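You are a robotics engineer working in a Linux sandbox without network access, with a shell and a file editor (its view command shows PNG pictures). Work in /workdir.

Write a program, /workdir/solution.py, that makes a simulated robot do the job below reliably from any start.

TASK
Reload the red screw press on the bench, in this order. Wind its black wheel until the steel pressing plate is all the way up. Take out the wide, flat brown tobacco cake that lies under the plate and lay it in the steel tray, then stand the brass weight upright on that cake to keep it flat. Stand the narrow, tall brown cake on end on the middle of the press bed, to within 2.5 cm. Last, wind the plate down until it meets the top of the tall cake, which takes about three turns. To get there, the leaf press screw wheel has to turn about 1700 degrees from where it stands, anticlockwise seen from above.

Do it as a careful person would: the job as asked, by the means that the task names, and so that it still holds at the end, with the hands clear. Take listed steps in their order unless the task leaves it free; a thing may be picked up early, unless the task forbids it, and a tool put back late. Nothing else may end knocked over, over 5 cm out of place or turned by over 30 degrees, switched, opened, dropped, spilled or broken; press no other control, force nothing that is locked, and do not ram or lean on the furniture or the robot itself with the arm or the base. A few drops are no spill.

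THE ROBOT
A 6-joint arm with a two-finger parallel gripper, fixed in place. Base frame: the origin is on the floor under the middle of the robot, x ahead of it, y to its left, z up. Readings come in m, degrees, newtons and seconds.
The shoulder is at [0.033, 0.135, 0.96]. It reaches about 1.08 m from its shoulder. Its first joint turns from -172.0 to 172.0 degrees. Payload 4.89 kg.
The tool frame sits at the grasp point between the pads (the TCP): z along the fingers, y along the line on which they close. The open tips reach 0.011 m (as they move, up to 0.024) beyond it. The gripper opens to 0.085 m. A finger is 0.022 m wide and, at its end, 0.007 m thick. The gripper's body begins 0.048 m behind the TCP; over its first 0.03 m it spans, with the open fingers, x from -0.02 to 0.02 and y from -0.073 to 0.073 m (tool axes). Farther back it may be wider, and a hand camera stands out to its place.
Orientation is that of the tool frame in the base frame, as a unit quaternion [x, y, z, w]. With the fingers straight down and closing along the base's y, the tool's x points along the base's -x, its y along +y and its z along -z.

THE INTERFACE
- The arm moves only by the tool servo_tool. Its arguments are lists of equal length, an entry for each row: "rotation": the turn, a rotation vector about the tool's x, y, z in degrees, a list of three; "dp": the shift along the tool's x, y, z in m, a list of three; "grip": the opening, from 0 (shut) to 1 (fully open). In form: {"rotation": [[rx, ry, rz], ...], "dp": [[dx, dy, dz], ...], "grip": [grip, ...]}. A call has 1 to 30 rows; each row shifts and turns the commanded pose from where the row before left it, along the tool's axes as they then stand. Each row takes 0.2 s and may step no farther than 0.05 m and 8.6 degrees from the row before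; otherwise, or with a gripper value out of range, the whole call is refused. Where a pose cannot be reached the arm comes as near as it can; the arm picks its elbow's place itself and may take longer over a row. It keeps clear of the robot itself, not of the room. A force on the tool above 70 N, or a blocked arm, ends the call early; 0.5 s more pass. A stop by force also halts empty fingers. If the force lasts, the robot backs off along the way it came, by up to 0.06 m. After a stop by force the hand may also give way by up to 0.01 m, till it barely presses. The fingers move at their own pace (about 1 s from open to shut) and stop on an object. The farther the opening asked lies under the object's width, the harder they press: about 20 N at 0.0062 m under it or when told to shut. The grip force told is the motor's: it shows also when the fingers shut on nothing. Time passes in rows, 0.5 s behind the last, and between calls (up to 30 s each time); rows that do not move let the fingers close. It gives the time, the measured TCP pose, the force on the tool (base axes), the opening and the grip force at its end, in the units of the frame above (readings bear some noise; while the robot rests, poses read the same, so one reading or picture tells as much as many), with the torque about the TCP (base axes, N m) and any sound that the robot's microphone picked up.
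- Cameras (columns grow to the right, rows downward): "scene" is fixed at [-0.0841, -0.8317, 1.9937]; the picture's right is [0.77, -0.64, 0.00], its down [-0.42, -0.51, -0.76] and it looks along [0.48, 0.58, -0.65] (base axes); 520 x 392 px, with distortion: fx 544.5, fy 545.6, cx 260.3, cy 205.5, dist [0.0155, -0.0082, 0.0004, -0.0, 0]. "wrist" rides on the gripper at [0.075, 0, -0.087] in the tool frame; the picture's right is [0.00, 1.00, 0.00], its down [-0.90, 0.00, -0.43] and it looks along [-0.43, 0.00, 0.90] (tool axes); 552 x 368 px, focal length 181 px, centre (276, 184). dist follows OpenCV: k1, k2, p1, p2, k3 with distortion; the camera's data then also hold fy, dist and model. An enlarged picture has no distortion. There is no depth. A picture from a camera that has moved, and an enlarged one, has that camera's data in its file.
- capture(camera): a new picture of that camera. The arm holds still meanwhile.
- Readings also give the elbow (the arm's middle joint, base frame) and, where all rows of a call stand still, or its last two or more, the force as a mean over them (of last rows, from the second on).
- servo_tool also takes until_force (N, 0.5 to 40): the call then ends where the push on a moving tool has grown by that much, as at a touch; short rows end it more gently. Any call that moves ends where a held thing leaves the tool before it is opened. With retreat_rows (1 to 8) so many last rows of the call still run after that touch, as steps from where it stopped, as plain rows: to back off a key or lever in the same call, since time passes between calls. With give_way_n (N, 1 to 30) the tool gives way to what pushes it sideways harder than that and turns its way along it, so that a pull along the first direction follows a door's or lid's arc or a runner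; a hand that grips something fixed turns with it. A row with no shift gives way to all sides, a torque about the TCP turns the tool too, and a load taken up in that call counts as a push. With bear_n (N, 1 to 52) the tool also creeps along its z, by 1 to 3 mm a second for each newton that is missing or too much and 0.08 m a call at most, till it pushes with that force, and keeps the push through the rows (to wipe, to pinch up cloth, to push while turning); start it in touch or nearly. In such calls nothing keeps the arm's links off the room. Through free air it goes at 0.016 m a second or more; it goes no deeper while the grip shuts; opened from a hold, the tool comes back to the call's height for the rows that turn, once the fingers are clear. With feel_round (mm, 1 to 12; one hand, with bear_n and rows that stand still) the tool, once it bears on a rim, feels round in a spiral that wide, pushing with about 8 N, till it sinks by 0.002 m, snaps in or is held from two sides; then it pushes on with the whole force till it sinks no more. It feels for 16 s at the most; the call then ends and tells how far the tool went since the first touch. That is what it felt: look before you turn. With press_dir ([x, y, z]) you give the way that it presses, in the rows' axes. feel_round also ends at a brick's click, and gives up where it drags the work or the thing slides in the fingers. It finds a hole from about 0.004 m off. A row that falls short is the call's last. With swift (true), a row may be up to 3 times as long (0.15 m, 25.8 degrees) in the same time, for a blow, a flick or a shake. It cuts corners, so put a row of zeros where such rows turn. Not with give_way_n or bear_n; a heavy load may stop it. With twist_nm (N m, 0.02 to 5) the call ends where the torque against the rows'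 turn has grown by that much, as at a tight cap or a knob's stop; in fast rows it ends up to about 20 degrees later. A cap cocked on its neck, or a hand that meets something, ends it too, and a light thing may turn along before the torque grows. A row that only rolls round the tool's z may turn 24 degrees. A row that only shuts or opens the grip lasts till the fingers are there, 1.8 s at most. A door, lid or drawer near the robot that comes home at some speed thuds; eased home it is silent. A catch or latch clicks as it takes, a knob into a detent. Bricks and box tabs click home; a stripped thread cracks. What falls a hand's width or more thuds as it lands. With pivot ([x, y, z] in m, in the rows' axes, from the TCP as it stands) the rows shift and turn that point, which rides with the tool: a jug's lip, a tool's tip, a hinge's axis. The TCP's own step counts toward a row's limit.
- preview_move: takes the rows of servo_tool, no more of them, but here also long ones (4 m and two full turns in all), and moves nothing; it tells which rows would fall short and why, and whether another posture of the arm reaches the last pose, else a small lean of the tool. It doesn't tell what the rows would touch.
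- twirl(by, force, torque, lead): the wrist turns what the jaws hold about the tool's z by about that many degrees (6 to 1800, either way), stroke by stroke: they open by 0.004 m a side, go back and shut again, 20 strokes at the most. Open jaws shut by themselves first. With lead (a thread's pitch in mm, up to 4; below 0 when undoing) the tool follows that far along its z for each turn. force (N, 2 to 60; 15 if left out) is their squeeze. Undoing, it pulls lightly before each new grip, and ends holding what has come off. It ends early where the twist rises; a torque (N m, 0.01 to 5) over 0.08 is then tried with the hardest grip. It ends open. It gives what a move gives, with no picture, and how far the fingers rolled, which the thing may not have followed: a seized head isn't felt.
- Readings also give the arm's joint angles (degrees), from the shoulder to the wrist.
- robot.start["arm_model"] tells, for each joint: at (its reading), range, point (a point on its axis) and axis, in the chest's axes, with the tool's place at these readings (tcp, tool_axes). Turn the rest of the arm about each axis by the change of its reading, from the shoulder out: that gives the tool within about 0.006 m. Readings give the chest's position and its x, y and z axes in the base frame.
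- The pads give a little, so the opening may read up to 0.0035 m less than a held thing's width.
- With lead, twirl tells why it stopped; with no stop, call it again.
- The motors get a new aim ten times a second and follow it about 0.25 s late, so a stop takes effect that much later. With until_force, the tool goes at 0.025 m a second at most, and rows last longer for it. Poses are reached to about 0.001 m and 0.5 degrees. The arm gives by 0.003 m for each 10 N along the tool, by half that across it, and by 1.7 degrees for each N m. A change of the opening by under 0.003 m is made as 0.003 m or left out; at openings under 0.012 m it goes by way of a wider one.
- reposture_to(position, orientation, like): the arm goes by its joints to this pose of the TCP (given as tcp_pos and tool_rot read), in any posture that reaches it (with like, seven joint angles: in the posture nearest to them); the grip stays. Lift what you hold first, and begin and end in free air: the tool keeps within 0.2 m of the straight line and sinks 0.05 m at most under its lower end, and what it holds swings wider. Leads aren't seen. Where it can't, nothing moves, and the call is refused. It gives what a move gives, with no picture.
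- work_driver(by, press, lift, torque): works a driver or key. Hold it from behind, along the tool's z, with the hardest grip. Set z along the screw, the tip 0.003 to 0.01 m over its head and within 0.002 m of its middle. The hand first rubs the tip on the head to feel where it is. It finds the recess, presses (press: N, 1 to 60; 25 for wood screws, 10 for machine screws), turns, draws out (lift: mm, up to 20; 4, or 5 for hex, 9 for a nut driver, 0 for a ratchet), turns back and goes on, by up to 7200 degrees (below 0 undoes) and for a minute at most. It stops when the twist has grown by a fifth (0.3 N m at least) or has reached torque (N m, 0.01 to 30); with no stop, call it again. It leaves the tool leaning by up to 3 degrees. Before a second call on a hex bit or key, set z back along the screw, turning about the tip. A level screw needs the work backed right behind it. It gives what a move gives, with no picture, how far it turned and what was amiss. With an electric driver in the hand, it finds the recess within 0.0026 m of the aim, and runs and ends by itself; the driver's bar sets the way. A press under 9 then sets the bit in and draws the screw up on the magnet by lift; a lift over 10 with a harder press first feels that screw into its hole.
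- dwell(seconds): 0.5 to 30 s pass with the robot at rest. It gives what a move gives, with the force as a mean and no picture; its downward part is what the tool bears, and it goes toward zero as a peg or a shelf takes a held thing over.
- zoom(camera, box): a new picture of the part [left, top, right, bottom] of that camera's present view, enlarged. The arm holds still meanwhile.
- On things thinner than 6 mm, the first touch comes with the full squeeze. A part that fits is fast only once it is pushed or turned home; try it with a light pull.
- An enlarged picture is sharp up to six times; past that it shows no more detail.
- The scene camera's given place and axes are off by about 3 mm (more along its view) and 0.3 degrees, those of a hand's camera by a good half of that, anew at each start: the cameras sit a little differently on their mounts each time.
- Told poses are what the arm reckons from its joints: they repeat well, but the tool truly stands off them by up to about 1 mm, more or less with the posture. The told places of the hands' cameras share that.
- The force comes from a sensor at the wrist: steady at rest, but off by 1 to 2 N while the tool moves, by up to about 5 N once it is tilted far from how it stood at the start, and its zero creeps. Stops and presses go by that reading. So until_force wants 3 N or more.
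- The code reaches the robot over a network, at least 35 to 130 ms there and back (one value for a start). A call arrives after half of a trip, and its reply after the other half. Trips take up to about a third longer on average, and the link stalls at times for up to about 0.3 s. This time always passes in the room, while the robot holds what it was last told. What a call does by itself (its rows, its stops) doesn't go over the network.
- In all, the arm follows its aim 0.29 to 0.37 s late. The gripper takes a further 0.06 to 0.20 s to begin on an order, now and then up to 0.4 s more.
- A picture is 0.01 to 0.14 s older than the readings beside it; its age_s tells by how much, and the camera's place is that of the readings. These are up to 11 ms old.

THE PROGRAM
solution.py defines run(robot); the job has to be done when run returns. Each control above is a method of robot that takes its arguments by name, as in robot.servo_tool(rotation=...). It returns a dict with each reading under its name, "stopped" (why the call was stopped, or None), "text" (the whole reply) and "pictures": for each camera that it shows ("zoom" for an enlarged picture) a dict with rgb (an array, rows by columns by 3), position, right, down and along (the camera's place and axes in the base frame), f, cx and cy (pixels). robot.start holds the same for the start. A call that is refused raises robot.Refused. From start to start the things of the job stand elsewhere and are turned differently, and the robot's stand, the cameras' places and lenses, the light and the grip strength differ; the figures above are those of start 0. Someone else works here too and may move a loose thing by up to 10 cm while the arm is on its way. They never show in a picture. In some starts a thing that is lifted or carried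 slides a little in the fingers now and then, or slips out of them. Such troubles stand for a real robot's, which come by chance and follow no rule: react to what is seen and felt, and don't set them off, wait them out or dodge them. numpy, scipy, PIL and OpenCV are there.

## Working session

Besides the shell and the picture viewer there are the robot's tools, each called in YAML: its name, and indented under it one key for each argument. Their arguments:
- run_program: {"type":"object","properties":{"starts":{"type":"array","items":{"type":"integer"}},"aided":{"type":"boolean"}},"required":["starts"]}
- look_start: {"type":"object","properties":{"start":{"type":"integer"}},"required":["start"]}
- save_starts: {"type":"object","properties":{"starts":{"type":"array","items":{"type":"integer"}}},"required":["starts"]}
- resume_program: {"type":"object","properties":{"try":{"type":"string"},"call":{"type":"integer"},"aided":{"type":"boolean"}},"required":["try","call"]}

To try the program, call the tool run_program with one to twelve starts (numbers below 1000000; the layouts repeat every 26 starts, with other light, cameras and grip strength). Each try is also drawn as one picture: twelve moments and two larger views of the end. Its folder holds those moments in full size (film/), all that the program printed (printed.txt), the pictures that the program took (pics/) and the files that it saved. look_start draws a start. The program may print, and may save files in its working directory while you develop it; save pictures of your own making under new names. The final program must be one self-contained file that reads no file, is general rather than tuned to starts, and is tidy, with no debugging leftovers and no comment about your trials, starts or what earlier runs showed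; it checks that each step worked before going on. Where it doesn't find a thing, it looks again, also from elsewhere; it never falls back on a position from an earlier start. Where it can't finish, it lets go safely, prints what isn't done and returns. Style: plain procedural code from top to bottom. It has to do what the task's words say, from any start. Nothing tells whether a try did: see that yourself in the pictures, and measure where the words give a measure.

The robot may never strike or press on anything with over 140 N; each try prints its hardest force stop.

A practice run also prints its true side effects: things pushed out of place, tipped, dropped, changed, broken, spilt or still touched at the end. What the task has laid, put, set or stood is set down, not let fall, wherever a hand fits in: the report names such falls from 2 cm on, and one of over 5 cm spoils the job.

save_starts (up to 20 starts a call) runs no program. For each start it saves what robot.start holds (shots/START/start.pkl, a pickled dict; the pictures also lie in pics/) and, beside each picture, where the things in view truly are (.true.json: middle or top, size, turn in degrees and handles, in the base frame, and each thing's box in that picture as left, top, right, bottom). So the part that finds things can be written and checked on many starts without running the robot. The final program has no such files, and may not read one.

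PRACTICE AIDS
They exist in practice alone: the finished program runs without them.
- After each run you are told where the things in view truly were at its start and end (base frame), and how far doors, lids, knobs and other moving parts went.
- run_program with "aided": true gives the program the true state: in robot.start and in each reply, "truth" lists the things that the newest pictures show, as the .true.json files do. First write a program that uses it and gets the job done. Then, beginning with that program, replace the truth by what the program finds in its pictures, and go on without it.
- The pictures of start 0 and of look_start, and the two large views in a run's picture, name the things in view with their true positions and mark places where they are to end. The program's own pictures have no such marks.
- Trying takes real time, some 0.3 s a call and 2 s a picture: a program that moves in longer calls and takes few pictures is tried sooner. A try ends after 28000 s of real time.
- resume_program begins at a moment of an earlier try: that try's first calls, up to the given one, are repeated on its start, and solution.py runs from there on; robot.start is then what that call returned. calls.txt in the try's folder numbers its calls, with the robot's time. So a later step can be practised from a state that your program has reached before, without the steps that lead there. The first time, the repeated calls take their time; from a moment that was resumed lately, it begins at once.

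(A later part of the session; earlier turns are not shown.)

```bash
cd /workdir; for r in 027_start66 027_start53 027_start69 022_start61 027_start71; do echo $r; grep -E "turn |handle|STOP|released" runs/$r/log.txt | head -16 | cut -c1-150; done; cat dev/x3.py | head -60
```

```text
027_start66
[24.7]   handle 8.360019208093826 err -1.6
[35.1] turn 80.0 wheel 1619.4 Ft 5.5 Fr -10.3 False 0.0173 38.4
[38.6] turn 240.0 wheel 1465.7 Ft 4.8 Fr 5.0 False 0.0177 38.3
[44.3] turn 540.0 wheel 1166.6 Ft 5.5 Fr -1.0 False 0.0177 39.1
[50.0] turn 840.0 wheel 861.6 Ft 6.0 Fr -18.3 False 0.0177 39.1
[55.7] turn 1140.0 wheel 559.6 Ft 5.4 Fr -4.7 False 0.0173 38.7
[61.4] turn 1440.0 wheel 261.4 Ft 6.5 Fr 1.9 False 0.0173 38.8
[62.7] turn 1470.0 wheel 231.0 Ft 7.5 Fr -1.0 False 0.0173 38.7
[66.3] turn 1515.0 wheel 185.0 Ft 5.3 Fr -8.7 False 0.0177 38.6
[70.3] turn 1558.5 wheel 142.2 Ft -2.0 Fr -2.0 True 0.0177 38.4
[71.2] turn 1560.0 wheel 141.8 Ft 2.1 Fr -1.0 False 0.0177 38.8
[72.0] turn 1561.5 wheel 141.1 Ft 6.1 Fr -3.3 False 0.0177 38.4
[72.9] turn 1563.0 wheel 139.6 Ft 6.1 Fr -3.5 False 0.0177 39.0
[73.8] turn 1564.5 wheel 138.6 Ft 6.5 Fr -3.6 False 0.0177 39.2
[77.4] turn 1609.5 wheel 93.5 Ft 4.1 Fr 1.2 False 0.0177 38.8
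[81.1] turn 1654.5 wheel 49.4 Ft 5.9 Fr 0.1 False 0.0177 38.6
027_start53
[22.4]   handle 8.360711465157937 err -1.6
[32.3] turn 80.0 wheel 1623.5 Ft 3.6 Fr 2.0 False 0.0177 20.4
[35.8] turn 240.0 wheel 1463.1 Ft 4.2 Fr -1.8 False 0.0177 20.5
[41.5] turn 540.0 wheel 1162.7 Ft 4.0 Fr -1.0 False 0.0177 21.0
[47.3] turn 840.0 wheel 862.0 Ft 3.7 Fr -0.9 False 0.0177 20.7
[53.1] turn 1140.0 wheel 563.9 Ft 4.0 Fr -0.1 False 0.0171 20.8
[58.8] turn 1440.0 wheel 263.4 Ft 2.8 Fr 0.3 False 0.0171 21.1
[60.2] turn 1470.0 wheel 233.2 Ft 3.2 Fr 1.3 False 0.0171 20.7
[63.9] turn 1515.0 wheel 188.3 Ft 4.1 Fr 0.3 False 0.0171 21.5
[67.7] turn 1560.0 wheel 142.9 Ft 3.6 Fr 1.3 False 0.0177 20.9
[71.4] turn 1605.0 wheel 98.0 Ft 4.6 Fr 2.2 False 0.0177 20.4
[75.2] turn 1650.0 wheel 52.7 Ft 4.1 Fr -0.2 False 0.0177 21.1
[78.9] turn 1695.0 wheel 7.8 Ft 5.3 Fr -1.7 False 0.0177 20.7
[80.6] turn 1702.8 wheel -0.0 Ft -0.7 Fr -3.2 True 0.0177 20.9
[81.5] turn 1704.3 wheel -0.0 Ft 6.7 Fr -6.2 False 0.0177 21.1
[82.5] turn 1705.8 wheel -0.0 Ft 13.4 Fr -6.1 False 0.0177 20.7
027_start69
[21.6]   handle 10.468541509879696 err 0.5
[32.3] turn 80.0 wheel 1620.7 Ft 3.5 Fr 0.3 False 0.0177 32.9
[35.7] turn 240.0 wheel 1461.5 Ft 5.4 Fr -1.8 False 0.0177 32.6
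[41.4] turn 540.0 wheel 1161.3 Ft 4.8 Fr -0.2 False 0.0177 32.8
[47.1] turn 840.0 wheel 860.1 Ft 4.1 Fr 0.3 False 0.0177 32.9
[52.8] turn 1140.0 wheel 561.7 Ft 5.6 Fr -0.2 False 0.0177 32.9
[58.5] turn 1440.0 wheel 261.3 Ft 5.2 Fr -0.8 False 0.017 32.9
[61.1] turn 1550.0 wheel 150.4 Ft 5.3 Fr -0.4 False 0.0177 32.5
[64.8] turn 1595.0 wheel 105.5 Ft 4.1 Fr 1.5 False 0.0177 33.1
[68.5] turn 1640.0 wheel 61.2 Ft 5.8 Fr 2.6 False 0.0177 32.8
[72.1] turn 1685.0 wheel 16.3 Ft 4.7 Fr -3.0 False 0.0177 32.7
[74.3] turn 1700.3 wheel -0.0 Ft 2.9 Fr -3.2 True 0.0177 32.4
[75.2] turn 1701.8 wheel -0.0 Ft 9.0 Fr -3.1 False 0.0177 32.4
[76.0] turn 1703.3 wheel -0.0 Ft 15.5 Fr -3.8 False 0.0177 32.5
[81.5] released 0.0
[219.1]   handle -90.56195907072932 err -0.6
022_start61
[21.9]   handle 9.287763773295964 err -0.7
[32.3] turn 80.0 wheel 1622.5 Ft 7.0 Fr 2.9 False 0.0176 39.3
[35.9] turn 240.0 wheel 1462.4 Ft 6.8 Fr -2.0 False 0.0176 38.8
   call 18 servo_tool STOP stopped in row 16: the held thing left the tool; the commanded pose is now the measured one [1.5, -1.3, -1.8]
[40.3] turn 428.0 wheel 1272.7 Ft -0.6 Fr 0.2 True 0.0176 38.9
[44.1] turn 473.0 wheel 1228.5 Ft 6.2 Fr 2.7 False 0.0176 39.0
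[47.9] turn 518.0 wheel 1183.4 Ft 6.3 Fr 2.1 False 0.0176 38.9
[51.7] turn 563.0 wheel 1138.8 Ft 6.3 Fr 0.8 False 0.0176 38.8
[55.5] turn 608.0 wheel 1094.1 Ft 5.8 Fr -2.1 False 0.0176 38.6
[59.2] turn 653.0 wheel 1049.0 Ft 6.0 Fr -1.9 False 0.0176 38.8
[63.0] turn 698.0 wheel 1004.8 Ft 6.1 Fr -0.5 False 0.0176 38.6
[66.8] turn 743.0 wheel 960.0 Ft 6.1 Fr 2.0 False 0.0173 38.7
[70.6] turn 788.0 wheel 914.5 Ft 4.8 Fr 0.7 False 0.0176 39.0
[74.4] turn 833.0 wheel 868.9 Ft 6.0 Fr 2.7 False 0.0176 38.3
[78.2] turn 878.0 wheel 823.9 Ft 5.4 Fr 2.7 False 0.018 38.2
[82.2] turn 923.0 wheel 778.8 Ft 6.6 Fr 1.0 False 0.0176 38.9
027_start71
[39.3]   handle 9.79982686185811 err -0.2
[49.1] turn 80.0 wheel 1621.4 Ft 4.8 Fr -3.2 False 0.0173 35.5
[52.6] turn 240.0 wheel 1463.3 Ft 3.6 Fr -1.9 False 0.0176 36.2
[58.4] turn 540.0 wheel 1162.6 Ft 4.3 Fr -4.9 False 0.0176 36.0
[64.1] turn 840.0 wheel 860.7 Ft 6.4 Fr -6.7 False 0.0176 35.5
[69.8] turn 1140.0 wheel 561.3 Ft 5.0 Fr -0.6 False 0.0173 35.7
[75.6] turn 1440.0 wheel 262.0 Ft 5.2 Fr 3.6 False 0.0176 35.5
[77.3] turn 1490.0 wheel 211.3 Ft 5.7 Fr -0.7 False 0.0173 35.3
[81.0] turn 1535.0 wheel 166.0 Ft 3.9 Fr -2.8 False 0.0173 35.8
[84.7] turn 1580.0 wheel 121.6 Ft 6.2 Fr -4.1 False 0.0176 35.8
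[88.4] turn 1625.0 wheel 77.7 Ft 3.9 Fr -0.1 False 0.0176 35.5
[92.1] turn 1670.0 wheel 33.6 Ft 6.4 Fr -0.2 False 0.0176 35.8
[95.5] turn 1702.5 wheel 0.0 Ft 2.0 Fr -0.1 True 0.0176 36.1
[96.3] turn 1704.0 wheel -0.0 Ft 8.4 Fr 0.2 False 0.0176 35.8
[97.2] turn 1705.5 wheel -0.0 Ft 16.2 Fr 0.4 False 0.0176 35.6
[102.0] released 0.0
def run(robot):
    resume(robot)
    y = -0.049; dip = 10.5
    R = tool_axes(0, dip); z = 0.874 + 0.024 * np.sin(np.radians(dip)) + 0.011 * np.cos(np.radians(dip))
    move(np.array([-0.1, y, 0.92]), tool_axes(0, 18)); set_gap(0)
    move(np.array([-0.05, y, z + 0.0025]), R, step=0.01, until_force=8); settle()
    st = move(np.array([-0.003, y, z + 0.0025]), R, step=0.003, until_force=4)
    log("in", tool_pose()[0], st, force())
    st = move(aimed_pose()[0] - up(0.008), R, step=0.0008, until_force=3)
    log("down", tool_pose()[0], aimed_pose()[0], z, st, force())
    move(aimed_pose()[0] - up(0.001)); log(force(), S.now["ft_torque"])
    for k in range(3):
        move(aimed_pose()[0] - [0.015, 0, 0], step=0.003); robot.capture(camera="scene"); log(tool_pose()[0], force())
    move(aimed_pose()[0] + [0, 0, 0.005])
    move(np.array([-0.1, y, 0.91]), R, step=0.01); move(np.array([-0.2, 0, 0.93]), tool_axes(0, 18), step=0.02); robot.capture(camera="wrist")
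```

```bash
cd /workdir && ls dev runs | head -100 && wc -l dev/p*.py && cat dev/p0_head.py dev/p1_motion.py
```

```text
dev:
a_task.py
base.py
build.sh
data.py
e1.py
e2.py
e3.py
e4.py
ed.py
env.py
env2.py
fake.py
lib.py
m1.py
m2.py
m3.py
mkexp.py
p0_head.py
p1_motion.py
p2_vision.py
p3_task.py
p9_dev.py
rep.sh
sheet.py
show.py
stress.py
t_plan.py
t_tip.py
t_up.py
x1.py
x2.py
x3.py
x4.py
x5.py
x6.py
x7.py
x8.py
x9.py

runs:
003_start16
003_start4
004_start16
005_start16
006_start20
007_start20
008_start20
009_start0
009_start1
009_start11
009_start13
009_start2
009_start22
009_start7
009_start9
010_start2
011_start2
012_start0
014_start0
014_start1
014_start2
014_start22
015_start2
016_start2
017_start22
017_start29
017_start30
017_start31
017_start34
017_start35
017_start37
017_start41
017_start43
017_start46
017_start48
017_start52
018_start48
019_start48
020_start48
021_start48
022_start31
022_start34
022_start48
022_start52
022_start53
022_start54
022_start55
022_start57
022_start60
022_start61
022_start62
022_start64
023_start34
024_start34
025_start48
026_start48
027_start34
027_start48
027_start53
   57 dev/p0_head.py
  295 dev/p1_motion.py
  364 dev/p2_vision.py
  653 dev/p3_task.py
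   66 dev/p9_dev.py
 1435 total
"""Reloads the screw press: plate up, flat cake into the tray, weight on it, tall cake in, plate down.

Once the press is found, places are given in its frame: the origin is on the floor under the screw,
x points to the back of the bench, y to the left and z up. Lengths are in m, angles in degrees.
"""
from itertools import product
from types import SimpleNamespace

import cv2
import numpy as np
from scipy.ndimage import map_coordinates
from scipy.optimize import minimize
from scipy.spatial.transform import Rotation

# The bench and the press. A box is (low corner, high corner).
BENCH_Z, BED_Z = 0.82, 0.85
BASE = ((-0.09, -0.15, BENCH_Z), (0.09, 0.15, BED_Z))
BEAM = ((-0.03, -0.15, 1.02), (0.03, 0.15, 1.066))
BEVEL = 0.005                           # of the base's and the beam's edges
GAUGE = ((-0.047, -0.104, 1.018), (-0.03, -0.056, 1.066))
COLUMN_Y, COLUMN_R = 0.128, 0.012
PLATE_X, PLATE_Y, PLATE_THICK = 0.06, 0.10, 0.014
PLATE_UP_Z = 0.9225                     # the plate's underside at its upper stop
PITCH = 0.009                           # plate travel for one turn
TURN_UP = 1700                          # from where the wheel stands to that stop
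WHEEL_Z, WHEEL_R = 1.108, 0.085         # the rim's underside, and the radius on which the handle stands
HANDLE_R, HANDLE_FOOT_Z, HANDLE_TOP_Z = 0.009, 1.121, 1.18
# What stands round the press: bench, wall, drying cabinet and conditioner.
FURNITURE = [((-0.34, -1.0, 0.0), (0.3, 1.0, BENCH_Z)), ((0.24, -1.0, 0.0), (0.5, 1.0, 2.5)),
             ((-0.24, 0.32, 0.0), (0.3, 0.8, 1.52)), ((-0.205, -1.0, 0.0), (0.3, -0.44, 1.17))]

# The loose things, each a stack of cylinders (radius, bottom, top). The fingertips grip it grip_z over its foot.
FLAT = SimpleNamespace(name="flat cake", radius=0.030, height=0.024, grip_z=0.005, dip=43,
                       stack=[(0.0286, 0.001, 0.0227)])
TALL = SimpleNamespace(name="tall cake", radius=0.019, height=0.045, grip_z=0.007, dip=33,
                       stack=[(0.0182, 0.0018, 0.0436)])
WEIGHT = SimpleNamespace(name="weight", radius=0.021, height=0.061, grip_z=0.008, dip=38,
                         stack=[(0.0202, 0, 0.038), (0.0075, 0.038, 0.0495), (0.0112, 0.0495, 0.0605)])
THINGS = FLAT, TALL, WEIGHT
TRAY_X, TRAY_Y, TRAY_FLOOR_Z, TRAY_RIM_Z = 0.10, 0.07, 0.824, 0.85

# The hand. "Dip" is how far the fingers point below level, "heading" where they point in plan.
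FULL_GAP = 0.085
CRANK_DIP, CRANK_Z = 20, 1.165
LOW_DIP = 18                            # to reach under the plate
DOORSTEP = np.array([-0.06, 0.0, BED_Z])  # on the bed, where both dips fit: the grip is changed here
# Places and dips from which the hand's camera sees the bench.
OVERVIEW, FRONT = ((-0.33, -0.06, 1.0), 48), ((-0.21, 0, 0.94), LOW_DIP)
VIEWPOINTS = [OVERVIEW, FRONT, ((-0.23, 0, 0.915), 15), ((-0.22, -0.26, 1.0), 45), ((-0.3, 0.14, 1.0), 45)]

S = SimpleNamespace()                   # the robot, its newest readings and what is known of the bench


class GiveUp(Exception):
    """The job cannot go on."""


# ---------------------------------------------------------------- geometry

def level(heading):
    """The level unit vector of a heading."""
    return np.array([np.cos(np.radians(heading)), np.sin(np.radians(heading)), 0.0])


def bearing(v):
    return np.degrees(np.arctan2(v[1], v[0]))


def wrap(angle):
    return (angle + 180) % 360 - 180


def up(height):
    return np.array([0.0, 0.0, height])


def turn_z(angle):
    return np.column_stack([level(angle), level(angle + 90), up(1)])


def axes_along(axis):
    """Axes whose z is the given unit vector."""
    return tool_axes(bearing(axis), -np.degrees(np.arcsin(np.clip(axis[2], -1, 1))))


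def tool_axes(heading, dip):
    """The tool's axes with the fingers closing level and the camera on top."""
    z = level(heading) * np.cos(np.radians(dip)) - up(np.sin(np.radians(dip)))
    y = level(heading - 90)
    return np.column_stack([np.cross(y, z), y, z])


def to_local(p):
    return (np.asarray(p, float) - S.origin) @ S.axes


def to_base(p):
    return S.axes @ p + S.origin


def shift_frame(x, y, yaw):
    """Moves the working frame onto a press that was seen at x, y, yaw in it."""
    S.origin = to_base(np.array([x, y, 0.0]))
    S.axes = S.axes @ turn_z(yaw)


def measure_arm(start):
    """The arm's link lengths and sideways offsets, from its model."""
    model = start["arm_model"]
    point, axis = np.array(model["point"]), np.array(model["axis"])
    side = (point - point[0]) @ axis[1]
    return SimpleNamespace(
        root=point[0] + start["chest position"], side=side, limits=np.array(model["range"]),
        upper=np.linalg.norm(point[3] - point[1] - (side[3] - side[1]) * axis[1]),
        fore=np.linalg.norm(point[4] - point[3]), wrist=abs((point[6] - point[5]) @ axis[5]),
        hand=abs((model["tcp"] - point[5]) @ axis[6]))


def posture(p, R):
    """The arm's posture at a pose, with elbow and wrist up; None if it is out of reach.

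    Gives the joint angles, spheres (x, y, z, radius) along the links, and how much farther the arm could draw in.
    """
    arm, root, z = S.arm, to_local(S.arm.root), R[:, 2]
    knuckle = p - arm.hand * z
    span = np.hypot(*(knuckle - root)[:2])
    slack = span - arm.side[5] - 0.025
    if slack < 0:
        return None
    swing = bearing(knuckle - root) - np.degrees(np.arcsin(arm.side[5] / span))
    out, left = level(swing), level(swing + 90)
    rise = np.cross(z, left) / np.linalg.norm(np.cross(z, left))
    wrist = knuckle + arm.wrist * rise
    u, v = (wrist - root) @ out, (wrist - root)[2]
    cosine = (u * u + v * v - arm.upper ** 2 - arm.fore ** 2) / (2 * arm.upper * arm.fore)
    if abs(cosine) > 0.97:
        return None
    bend = np.arccos(cosine)
    lean = np.arctan2(u, v) - np.arctan2(arm.fore * np.sin(bend), arm.upper + arm.fore * cosine)
    joints = np.degrees([0, lean, 0, bend, lean + bend + np.arctan2(rise[2], rise @ out) - np.pi,
                         -np.arccos(z @ left), np.arctan2(-rise @ R[:, 1], rise @ R[:, 0])])
    joints[0] = wrap(swing + bearing(S.axes[:, 0]))
    margin = np.array([3, 3, 0, 8, 4, 22, 5])
    if np.any(joints < arm.limits[:, 0] + margin) or np.any(joints > arm.limits[:, 1] - margin):
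        return None
    elbow = root + arm.upper * (out * np.sin(lean) + up(np.cos(lean)))
    fore_end = wrist + (arm.side[4] - arm.side[5]) * left
    links = [(root + arm.side[1] * left, elbow + arm.side[1] * left, 0.06),
             (elbow + (arm.side[1] + 0.02) * left, elbow + arm.side[3] * left, 0.062),
             (elbow + arm.side[3] * left, fore_end, 0.045), (fore_end - 0.02 * left, wrist, 0.044),
             (wrist + 0.02 * rise, knuckle, 0.044), (knuckle - 0.02 * z, p - 0.12 * z, 0.04)]
    spheres = np.vstack([np.c_[np.linspace(a, b, 9), np.full(9, r)] for a, b, r in links])
    return joints, spheres, slack


def tip_reach(gap):
    """How far the fingertips stand out beyond the TCP at this opening."""
    return np.sqrt(0.057 ** 2 - (gap / 2 - 0.0063) ** 2) - 0.033


def hand_points(p, R, gap, tips):
    """Points on the hand's outline, with or without the lower edge of the fingertips, as spheres of no size."""
    width = 0.032 + gap / 2
    boxes = [((-0.053, -0.022, -0.121), (-0.032, 0.022, -0.085)), ((0.066, -0.013, -0.115), (0.096, 0.013, -0.082)),
             ((-0.02, -0.04, -0.085), (0.02, 0.04, -0.03)), ((-0.014, -width, -0.04), (0.014, width, -0.025)),
             ((-0.014, -0.073, -0.095), (0.014, 0.073, -0.065)),
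             ((-0.011 * tips, -gap / 2 - 0.012, -0.025), (0.011, gap / 2 + 0.012, tip_reach(gap)))]
    grid = np.stack(np.meshgrid(*[np.linspace(0, 1, n) for n in (2, 5, 3)]), -1).reshape(-1, 3)
    points = np.vstack([lo + grid * np.subtract(hi, lo) for lo, hi in boxes]) @ R.T + p
    return np.c_[points, np.zeros(len(points))]


def post_points(radius, heights, n=24):
    """Points round an upright cylinder, in a ring at each of the heights."""
    ring = radius * np.array([level(360 * k / n) for k in range(n)])
    return np.vstack([ring + up(z) for z in heights])


def plate_box(underside):
    return (-PLATE_X, -PLATE_Y, underside), (PLATE_X, PLATE_Y, underside + PLATE_THICK)


def box_distance(points, box):
    over = np.maximum(np.subtract(box[0], points), np.subtract(points, box[1]))
    return np.linalg.norm(np.maximum(over, 0), axis=1) + np.minimum(over.max(axis=1), 0)


def corner_distance(aside, above):
    return np.hypot(np.maximum(aside, 0), np.maximum(above, 0)) + np.minimum(np.maximum(aside, above), 0)


def post_distance(points, foot, radius, height):
    aside = np.linalg.norm(points[:, :2] - foot[:2], axis=1) - radius
    return corner_distance(aside, np.abs(points[:, 2] - foot[2] - height / 2) - height / 2)


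def beyond_tray(points):
    """How far points lie outside the tray's walls in plan; below zero within them."""
    over = np.abs((points[..., :2] - S.tray[:2]) @ turn_z(S.tray[2])[:2, :2]) - [TRAY_X, TRAY_Y]
    return corner_distance(over[..., 0], over[..., 1])


def clearance(p, R, gap=FULL_GAP, ignore=None, tips=False, loaded=False):
    """How near arm, hand and load come to anything known at this pose; -1 if it is out of reach."""
    found = posture(p, R)
    if found is None:
        return -1.0
    spheres = np.vstack([found[1], hand_points(p, R, gap, tips)])
    if loaded:
        spheres = np.vstack([spheres, np.c_[p + S.load @ R.T, np.zeros(len(S.load))]])
    c = spheres[:, :3]
    gaps = [box_distance(c, box) for box in FURNITURE + [BASE, BEAM, GAUGE, plate_box(S.plate_z)]]
    gaps += [post_distance(c, (0, y, BED_Z), COLUMN_R, 0.23) for y in (-COLUMN_Y, COLUMN_Y)]
    gaps.append(post_distance(c, (0, 0, WHEEL_Z), WHEEL_R + HANDLE_R, HANDLE_TOP_Z - WHEEL_Z))
    if S.tray is not None:
        gaps.append(corner_distance(np.abs(beyond_tray(c)) - 0.006, c[:, 2] - TRAY_RIM_Z))
    for thing in THINGS:
        if thing is not ignore and thing.name in S.foot:
            gaps.append(post_distance(c, S.foot[thing.name], thing.radius, thing.height))
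    # Links swing wider and less surely than the hand, so their room counts for less.
    room = np.min(gaps, axis=0) - spheres[:, 3]
    return min(found[2] / 4, np.where(spheres[:, 3] > 0.04, np.minimum(room / 2, room), room).min())


def facing(p):
    """The heading at which the arm reaches a point most naturally."""
    return bearing(p - to_local(S.arm.root))


def best_heading(poses_for, around, spread=40, **options):
    """The heading near `around` whose poses leave the most room, and that room."""
    def room(heading):
        return min(clearance(p, R, **options) for p, R in poses_for(heading))
    scored = [(min(room(h), 0.015) - 4e-5 * abs(h - around), h) for h in around + np.arange(-spread, spread + 1, 4)]
    heading = max(scored)[1]
    return heading, room(heading)


# ---------------------------------------------------------------- moving

def tool_pose():
    """The measured pose of the tool."""
    return to_local(S.now["tcp_pos"]), S.axes.T @ Rotation.from_quat(S.now["tool_rot"]).as_matrix()


def aimed_pose():
    """The commanded pose of the tool, which the rows of a move build on."""
    return to_local(S.aim[0]), S.axes.T @ S.aim[1]


def note_aim(p, R):
    S.aim = to_base(p), S.axes @ R


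def force():
    return np.array(S.now["contact_force"]) @ S.axes


def angle_between(A, B):
    return np.degrees(Rotation.from_matrix(A.T @ B).magnitude())


def line(start, end, step):
    """Poses from start (left out) to end, at most `step` and 7 degrees apart."""
    (p0, R0), (p1, R1) = start, end
    turn = Rotation.from_matrix(R0.T @ R1).as_rotvec()
    n = int(np.ceil(max(1, np.linalg.norm(p1 - p0) / step, np.degrees(np.linalg.norm(turn)) / 7)))
    return [(p0 + (p1 - p0) * k / n, R0 @ Rotation.from_rotvec(turn * k / n).as_matrix()) for k in range(1, n + 1)]


def follow(poses, **options):
    """Runs the tool through the poses. Returns why it stopped short, or None."""
    for first in range(0, len(poses), 30):
        path = [aimed_pose()] + poses[first:first + 30]
        steps = list(zip(path, path[1:]))
        S.now = S.robot.servo_tool(
            dp=[((p1 - p0) @ R0).tolist() for (p0, R0), (p1, _) in steps],
            rotation=[Rotation.from_matrix(R0.T @ R1).as_rotvec(degrees=True).tolist() for (_, R0), (_, R1) in steps],
            grip=[S.grip] * len(steps), **options)
        if S.now["stopped"]:
            p, R = tool_pose()
            if "on the row's line" in S.now["stopped"]:
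                passed = [pose for a, b in steps for pose in [a] + line(a, b, 0.0005)]
                p, R = min(passed, key=lambda pose: np.linalg.norm(pose[0] - p) + 0.002 * angle_between(pose[1], R))
            note_aim(p, R)
            return S.now["stopped"]
        note_aim(*path[-1])
    return None


def move(p, R=None, step=0.03, **options):
    """Moves the tool on a straight line. Returns why it stopped short, or None."""
    start = aimed_pose()
    return follow(line(start, (p, start[1] if R is None else R), step), **options)


def settle():
    """In free air, takes out any drift between the reckoned and the measured pose."""
    target = aimed_pose()
    for wait in (True, False):
        p, R = tool_pose()
        if np.linalg.norm(p - target[0]) < 0.001 and angle_between(R, target[1]) < 0.4:
            return
        if not wait:
            note_aim(p, R)
        move(*target)


def set_gap(gap):
    S.grip = float(np.clip(gap / FULL_GAP, 0, 1))
    follow([aimed_pose()])


def through(poses, step):
    """The path from the commanded pose through the given ones."""
    return [pose for a, b in zip([aimed_pose()] + poses, poses) for pose in line(a, b, step)]


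def roomiest(routes, enough, skip=0, **options):
    """The first route that leaves enough room after `skip` legs, else the one that leaves the most; and that room."""
    best = None, -2.0
    for route in routes:
        stops = ([aimed_pose()] + route)[skip:]
        room = min(clearance(*pose, **options) for a, b in zip(stops, stops[1:]) for pose in line(a, b, 0.012))
        if room >= enough:
            return route, room
        if room > best[1]:
            best = route, room
    return best


def travel(p, R):
    """Takes the open, empty hand to a pose: directly if there is room, else over or round things."""
    S.grip = 1.0
    start, end = aimed_pose(), (p, R)
    routes = [[end]]
    for x, z in ((0, 0.96), (-0.2, 0.0), (-0.2, 1.0), (-0.26, 1.0), (-0.26, 1.1), (-0.22, 1.25)):
        def clear_of_press(q):
            return np.array([min(q[0], x), q[1], max(q[2], z)])
        via = clear_of_press((start[0] + p) / 2)
        routes += [[(via, tool_axes(facing(via), dip)), end] for dip in (25, 45, 65)]
        routes.append([(clear_of_press(start[0]), start[1]), (clear_of_press(p), R), end])
    enough = min(0.02, *(clearance(*pose, tips=True) for pose in (start, end))) - 0.002
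    route, room = roomiest(routes, enough, tips=True)
    if room < enough: log("travel", p, "room %.4f" % room, "enough %.4f" % enough, len(route))
    if room < min(0, enough):
        raise GiveUp("there is no clear way for the arm")
    if follow(through(route, 0.04)):
        raise GiveUp("the arm was stopped on its way: " + S.now["stopped"])
    settle()
```

```bash
cd /workdir && cat dev/p3_task.py | head -420
```

```text
# ---------------------------------------------------------------- finding things

def look_from(viewpoint):
    """Takes the hand to a viewpoint. Tells whether there was room for it."""
    p, dip = np.array(viewpoint[0]), viewpoint[1]
    heading, room = best_heading(lambda h: [(p, tool_axes(h, dip))], 0, tips=True)
    if room > 0.003:
        travel(p, tool_axes(heading, dip))
    return room > 0.003


def survey(viewpoint):
    """Looks over the bench from a viewpoint and notes what stands where. Returns the things that were seen."""
    if not look_from(viewpoint):
        return []
    view = look()
    if S.bench_yellow is None:
        bench = np.array([(x, y, BENCH_Z) for x in np.arange(-0.2, -0.11, 0.01) for y in np.arange(-0.2, 0.2, 0.02)])
        S.bench_yellow = np.median(sample(view.yellow, project(view, bench)[0]))
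    sight_tray(view)
    return [thing for thing in THINGS if sight(view, thing)]


def look_at(thing, within):
    """Looks closely for a thing round the place where it was last known to be."""
    foot = S.foot[thing.name]
    return sight(look(foot + up(thing.height / 2), within + 0.03), thing, foot, within)


def find_tray():
    for viewpoint in VIEWPOINTS * 2:
        if S.tray is None:
            survey(viewpoint)
    if S.tray is None:
        raise GiveUp("the tray is not to be seen")


def measure_plate():
    """The height of the plate's underside, seen from the front."""
    for viewpoint in (FRONT, OVERVIEW, FRONT):
        if look_from(viewpoint):
            view = look(up(0.88), 0.13)
            height = plate_height(view)
            log_plate(height)
            if height is not None:
                S.plate_z = height
                if confirm_press(view):
                    return plate_height(view) or height
    raise GiveUp("the plate is not to be seen")


def face_press():
    """Swings the arm round to the press, then turns its wrist over so that the hand's camera is on top."""
    root, heading, (p, R) = to_local(S.arm.root), facing(up(1)), aimed_pose()
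    bearings = bearing(p - root) + np.linspace(0, 1, 6) * wrap(heading - bearing(p - root))
    stopped = follow(through([(root + 0.38 * level(b) + up(0.34), tool_axes(b + 160, 90)) for b in bearings], 0.04))
    for reach, aside in () if stopped else product((0.46, 0.52, 0.58), (0, 15, -15)):
        p, R = root + reach * level(heading + aside) + up(0.33), tool_axes(heading + aside, 20)
        try:
            S.now = S.robot.reposture_to(position=to_base(p).tolist(), like=posture(p, R)[0].tolist(),
                                         orientation=Rotation.from_matrix(S.axes @ R).as_quat().tolist())
        except S.robot.Refused:
            log("reposture refused", reach, aside)
            continue
        note_aim(*tool_pose())
        if not S.now["stopped"]:
            note_aim(p, R)
            return settle()
    raise GiveUp("the arm could not be brought round to the press")


def find_press():
    """Finds the press in the room, brings the arm round to face it and fixes the working frame on it."""
    pictures = S.robot.start["pictures"]
    sightings = [search_press(view_of(pictures[name])) for name in ("scene", "wrist")]
    p, R = aimed_pose()
    for roll in (50, -50):
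        if max(share for _, share in sightings) < 0.5:
            move(p, turn_z(roll) @ R)
            sightings.append(search_press(look()))
            move(p, R)
    log("sightings", sightings)
    pose, share = max(sightings, key=lambda sighting: sighting[1])
    if share < 0.2:
        raise GiveUp("the press is not to be seen")
    shift_frame(*pose)
    face_press()
    for dip, aside in ((20, 0), (30, 15), (30, -15)):
        move(aimed_pose()[0], tool_axes(facing(up(1)) + aside, dip))
        pose, share = search_press(look())
        log("lookout", pose, share)
        if share > 0.4:
            shift_frame(*pose)
            if confirm_press(look(up(0.98), 0.22)):
                return
    raise GiveUp("the press is not where it seemed to be")


# ---------------------------------------------------------------- handling the loose things

def grasp_pose(thing, foot, heading, dip, rise=0.0):
    """The pose in which the pads hold an upright thing by its sides: low down, or by `rise` higher."""
    drop = tip_reach(2 * thing.radius) * np.sin(np.radians(dip)) + 0.011 * np.cos(np.radians(dip))
    return foot + up(drop + thing.grip_z + rise) - 0.006 * level(heading), tool_axes(heading, dip)


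def note_load(thing, foot, axis, p, R):
    """Notes the outline, in the tool's frame, of a thing that is gripped in the pose p, R."""
    outline = post_points(thing.radius, np.linspace(0, thing.height, 5), 12) @ axes_along(axis).T
    S.load = (foot + outline - p) @ R


def load_foot(p, R):
    """The point under the middle of the held thing, level with its lowest part."""
    outline = p + S.load @ R.T
    return np.r_[outline[:, :2].mean(axis=0), outline[:, 2].min()]


def holding_pose(foot, heading):
    """The pose in which the held thing stands on `foot`."""
    R = aimed_pose()[1]
    R = turn_z(heading - bearing(R[:, 2])) @ R
    return foot - load_foot(up(0), R), R


def backed(pose, distance):
    """The pose drawn back along the fingers, on a way that curves a little upward."""
    return pose[0] - distance * pose[1][:, 2] + up(2.2 * distance ** 2), pose[1]


def heading_at(thing, foot, pose_for, gap):
    """The best heading for taking or leaving a thing at a place, and the room that the hand has there."""
    around = 0 if on_bed(foot) and foot[0] > DOORSTEP[0] + 0.012 else facing(foot)
    return best_heading(lambda h: [backed(pose_for(h), d) for d in (0, 0.02, 0.04, 0.065, 0.09)], around,
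                        ignore=thing, gap=gap)


def plan_grasp(thing, goal, dips):
    """A grasp that has room both where the thing stands and at its goal, or None."""
    foot, best = S.foot[thing.name], (0.002, None)
    for rise, dip in [(rise, dip) for rise in (0, 0.012)[:1 + (thing is not FLAT)] for dip in dips]:
        heading, room = heading_at(thing, foot, lambda h: grasp_pose(thing, foot, h, dip, rise), FULL_GAP)
        if room > best[0]:
            gap = loose_gap(2 * thing.radius)
            room = min(room, heading_at(thing, goal, lambda h: grasp_pose(thing, goal, h, dip, rise), gap)[1])
        if room > best[0]:
            best = room, grasp_pose(thing, foot, heading, dip, rise)
            log("plan", thing.name, foot, "heading %.0f dip %d rise %.3f room %.4f" % (heading, dip, rise, room))
        if best[0] > 0.005:
            break
    return best[1]


def loose_gap(width):
    return width + 0.016


def holding():
    return abs(S.now["finger_gap"] - (S.width - 0.001)) < 0.005


def grip(thing, foot, axis, width):
    """Shuts the fingers on a thing. Tells whether it is in the hand; if not, they open again."""
    set_gap(0)
    S.width = width
    log("gap", S.now["finger_gap"], S.now["grip_force"], force())
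    if not holding():
        set_gap(loose_gap(width))
        return False
    S.held = thing
    del S.foot[thing.name]
    note_load(thing, foot, axis, *aimed_pose())
    return True


def pick(thing, grasp):
    """Grips a thing, looking on the way whether it is still in its place. Tells whether it is in the hand."""
    planned, R = S.foot[thing.name], grasp[1]
    travel(*backed(grasp, 0.09))
    for distance in (0.05, 0):
        if not look_at(thing, 0.025) or np.linalg.norm(S.foot[thing.name] - planned) > 0.007:
            break
        p = grasp[0] + S.foot[thing.name] - planned
        options = dict(step=0.02) if distance else dict(step=0.005, until_force=6)
        if move(*backed((p, R), distance), **options) and np.linalg.norm(aimed_pose()[0] - p) > 0.007:
            break
    else:
        if grip(thing, S.foot[thing.name], up(1), 2 * thing.radius):
            S.mishaps[thing.name] = 0
            return True
    S.mishaps[thing.name] += 1
    move(*backed(grasp, 0.09))
    return False


def carry(route):
    """Moves the held thing along a route. Tells whether it is still in the hand."""
    stopped = follow(through(route, 0.015))
    if stopped or not holding(): log("carry", S.now["finger_gap"], force(), stopped)
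    return not stopped and holding()


def carry_over(thing, goal, heading):
    """Carries the held thing to a place over `goal`: as low as it can, and straight across the edges of bed and tray."""
    (p, R), end = aimed_pose(), holding_pose(goal, heading)
    routes = []
    for height, x in product((0.8685, 0.885, 0.9), (-0.14, -0.125, -0.16, 1)):
        z = height + end[0][2] - goal[2]
        first, last = np.r_[p[:2], z], np.r_[end[0][:2], z]
        routes.append([(first, R), (np.r_[min(x, first[0]), first[1:]], R),
                       (np.r_[min(x, last[0]), last[1:]], end[1]), (last, end[1])])
    route, room = roomiest(routes, 0.006, skip=1, gap=S.width, loaded=True)
    log("carry_over", route[1][0], route[2][0], "%.4f" % room)
    if room < 0.001:
        raise GiveUp(f"there is no clear way for the {thing.name}")
    return carry(route)


def set_down():
    """Lowers the held thing until it stands on what is under it."""
    p, R = aimed_pose()
    foot = load_foot(p, R)
    expected = p[2] - foot[2] + ground(S.held, foot[:2])
    for _ in range(4):
        z = aimed_pose()[0][2]
        if z > expected + 0.012:
            touched = move(np.r_[p[:2], expected + 0.01], step=0.003, until_force=4)
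        else:
            touched = move(np.r_[p[:2], min(z, expected) - 0.012], step=0.0012, until_force=3)
        reached = aimed_pose()[0][2]
        log("lower %.4f" % (reached - expected), bool(touched), force(), S.now["finger_gap"])
        if touched and (reached < expected + 0.003 or reached > z - 0.002) or not holding():
            return


def let_go():
    """Opens the fingers and draws the hand clear. A thing that was not set down has to be looked at closely."""
    thing, (p, R), gap = S.held, aimed_pose(), loose_gap(S.width)
    foot = load_foot(p, R)
    S.held, S.foot[thing.name] = None, np.r_[foot[:2], ground(thing, foot[:2])]
    if foot[2] > S.foot[thing.name][2] + 0.012:
        S.mishaps[thing.name] += 2
    set_gap(gap)
    steeper = R @ Rotation.from_euler("y", -20, degrees=True).as_matrix()
    routes = [[backed((p, axes), 0.035), backed((p, axes), 0.09)] for axes in (R, steeper)]
    route, _ = roomiest(routes, min(0.01, clearance(p, R, gap, thing) - 0.001), gap=gap, ignore=thing)
    follow(through(route, 0.015))
    set_gap(FULL_GAP)
    settle()


def goal_heading(thing, goal):
    heading, room = heading_at(thing, goal, lambda h: holding_pose(goal, h), loose_gap(S.width))
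    if room < 0:
        raise GiveUp(f"there is no room to set the {thing.name} down")
    return heading


def shuttle(thing, goal):
    """Moves a cake along the bed, under the plate, with the hand nearly level. Tells whether it was in reach."""
    grasp = plan_grasp(thing, goal, [LOW_DIP])
    if grasp is not None and pick(thing, grasp):
        lifted = aimed_pose()[0] + up(0.005), grasp[1]
        if carry([lifted, holding_pose(goal + up(0.005), goal_heading(thing, goal))]):
            set_down()
        let_go()
    return grasp is not None


def transfer(thing, goal, goal_anew=None):
    """Takes a thing from open ground to `goal`, which `goal_anew` finds again from close by."""
    grasp = plan_grasp(thing, goal, [thing.dip + more for more in (0, 8, -6, 16, 24)])
    if grasp is None:
        raise GiveUp(f"there is no room for the hand at the {thing.name}")
    if not pick(thing, grasp):
        return
    heading, kept = goal_heading(thing, goal), True
    if goal_anew is not None:
        kept = carry_over(thing, goal - 0.115 * level(heading), heading)
        goal = goal_anew() if kept else None
    if goal is not None and carry_over(thing, goal, goal_heading(thing, goal)) or goal is None and kept:
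        set_down()
    let_go()


def drag_forward():
    """Draws the flat cake forward with the shut fingertips on its top, where it lies too deep to be gripped."""
    def poses(start, end, over):
        """The tips go `over` the cake's top; the hand lies as flat as it must under the plate and rises outside."""
        tips = np.linspace(start, end, 2 + int(np.linalg.norm(np.subtract(end, start)) / 0.004))
        axes = [tool_axes(0, np.interp(x, (-0.07, -0.02), (26, 8.7 if over > 0 else 10.5))) for x, _ in tips]
        return [(np.r_[tip, BED_Z + FLAT.height + over] - R @ [-0.011, 0, tip_reach(0)], R) for tip, R in zip(tips, axes)]

    foot = S.foot[FLAT.name]
    y = np.clip(foot[1], -0.072, 0.072)
    way_in = poses((-0.085, y), (-0.01, y), 0.003)
    travel(*way_in[0])
    set_gap(0)
    follow(way_in)
    settle()
    st = follow(poses((-0.01, y), (min(foot[0], 0.039), y), 0.003), until_force=8)
    log("drag in", tool_pose()[0], bool(st), force(), foot)
    p, R = aimed_pose()
    tip, shift = (p + R @ [-0.011, 0, tip_reach(0)])[:2] + [0.002 * bool(st), 0], DOORSTEP + [0.006, 0, 0] - foot
    way_out = poses(tip, tip + shift[:2], -0.003)
    follow(line(aimed_pose(), way_out[0], 0.002) + way_out)
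    log("drag end", tool_pose()[0], force())
    lifted = way_out[-1][0] + up(0.01), way_out[-1][1]
    follow(through([lifted, backed(lifted, 0.04)], 0.005))
    set_gap(FULL_GAP)
    S.foot[FLAT.name] = foot + shift


# ---------------------------------------------------------------- things that have tipped over

def close_views(spot):
    """Enlarged views of a place: from above on the left and on the right, and from low down."""
    views = []
    for choices in (product((-30, -15), (52, 35, 20)), product((30, 15), (45, 30, 15)), product((0, 20, -20), (8, 20))):
        for aside, dip in choices:
            R = tool_axes(facing(spot) + aside, dip)
            p = spot + up(0.04) - np.interp(dip, (8, 30), (0.16, 0.11)) * R[:, 2]
            if clearance(p, R, tips=True) > 0.004:
                travel(p, R)
                views.append(look(spot + up(0.02), 0.07))
                break
    return views


def inspect(thing):
    """The middle and the axis of a thing, whichever way round it lies; None if it is not to be seen."""
    last = S.foot.pop(thing.name, up(BED_Z))
    for viewpoint in VIEWPOINTS:
        for spot in patches(look(), thing, last)[:2] if look_from(viewpoint) else ():
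            S.foot[thing.name] = spot
            pose = sight_tipped(close_views(spot), thing, spot)
            if pose is not None:
                S.foot[thing.name] = np.r_[pose[0][:2], ground(thing, pose[0][:2])]
                return pose
    return None


def righting_grasps(thing, middle, axis):
    """Grasps by the sides of a tipped thing.

    Each is a merit, the point between the pads, the tool's axes, the width, and axes with which the thing is upright.
    """
    natural, tops = facing(middle), (axis,) if thing is WEIGHT else (axis, -axis)
    for dip, top, heading in product((45, 53, 37), tops, range(0, 360, 15)):
        R = axes_along(top) @ tool_axes(heading, dip)
        over = turn_z(180 if R[2, 0] < 0 else 0)
        ends = [tool_axes(natural + aside, dip) @ over for aside in (0, -20, 20)]
        yield R[:, 2] @ level(natural), middle + top * (0.02 - thing.height / 2), R @ over, 2 * thing.radius, ends


def shifting_grasps(thing, middle, axis):
    """Like grasps by the sides or ends of a lying thing, with axes that point its foot away from the arm."""
    natural, body = facing(middle), middle - axis * (thing.height - thing.stack[0][2]) / 2
    for dip, side, back, rise in product((45, 60, 75, 30, LOW_DIP), (0, 90, 180, 270), (0, 0.012), (0, 0.004)):
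        def aligned(aside):
            cosine = -np.cos(np.radians(aside - side))
            return cosine if thing is WEIGHT else abs(cosine)

        asides = sorted(range(-60, 61, 15), key=aligned, reverse=True)
        heading = bearing(axis) + side
        point, width = (middle, thing.height) if side % 180 else (body - back * level(heading), 2 * thing.radius)
        ends = [tool_axes(natural + aside, dip) for aside in asides]
        yield aligned(asides[0]), point + up(rise), tool_axes(heading, dip), width, ends


def free_spots(thing):
    """Places on the open bench that are well away from all other things, the nearest first."""
    spots = np.array([(x, y, BENCH_Z) for x in (-0.16, -0.2, -0.24) for y in np.arange(-0.3, 0.13, 0.04)])
    others = [other for other in THINGS if other is not thing and other.name in S.foot]
    room = [beyond_tray(spots)] + [post_distance(spots, S.foot[other.name], other.radius, 1) for other in others]
    return sorted(spots[np.min(room, axis=0) > 0.06], key=lambda spot: np.linalg.norm(spot - S.foot[thing.name]))


def route_to_bench(thing, grasp, width, ends):
    """A route from a grasp to a free place, on which the tool turns into one of `ends`; or None."""
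    (p, R), gap = grasp, loose_gap(width)
    for end, spot in product(ends, free_spots(thing)):
        last = spot - load_foot(up(0), end), end
        if min(clearance(*backed(last, d), gap, thing) for d in (0, 0.04, 0.09)) < 0.005:
            continue
        for lift, roll in product((0.02, 0.045, 0.007), (90, -90) if end[2, 0] < 0 else (0,)):
            hover = np.r_[last[0][:2], max(p[2] + lift, BENCH_Z + 0.07)]
            route = [(p + up(lift), R), (np.r_[hover[:2], p[2] + lift], R), (hover, R), (hover, end @ turn_z(roll)),
                     (hover, end), (last[0] + up(0.011), end)]
            poses = (pose for a, b in zip(route, route[1:]) for pose in line(a, b, 0.012))
            if all(clearance(*pose, width, thing, loaded=True) > 0.002 for pose in poses):
                return route
    return None


def plan_turn_up(thing, middle, axis):
    """A grasp, its width and a route that stand a tipped thing on the open bench, or else lay it there better."""
    for grasps in (righting_grasps, shifting_grasps):
        options = []
        for merit, point, R, width, ends in grasps(thing, middle, axis):
            grasp = point - 0.012 * R[:, 2], R
            room = min(clearance(*backed(grasp, d), width + 0.012, thing, d > 0) for d in (0, 0.02, 0.05, 0.09))
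            if room > 0.001 and clearance(*backed(grasp, 0.09), tips=True) > 0.003:
                options.append((merit + 100 * min(room, 0.006), grasp, width, ends))
        log("options", grasps.__name__, len(options))
        for _, grasp, width, ends in sorted(options, key=lambda option: -option[0])[:12]:
            note_load(thing, middle - axis * thing.height / 2, axis, *grasp)
            route = route_to_bench(thing, grasp, width, ends)
            if route is not None:
                log("erect", grasps.__name__, "z", grasp[1][:, 2], "y", grasp[1][:, 1], width, "to", route[-1][0], route[-1][1][:, 2])
                return grasp, width, route
    raise GiveUp(f"the {thing.name} lies tipped where the hand has no room")


def turn_up(thing, middle, axis):
    grasp, width, route = plan_turn_up(thing, middle, axis)
    travel(*backed(grasp, 0.09))
    set_gap(width + 0.012)
```

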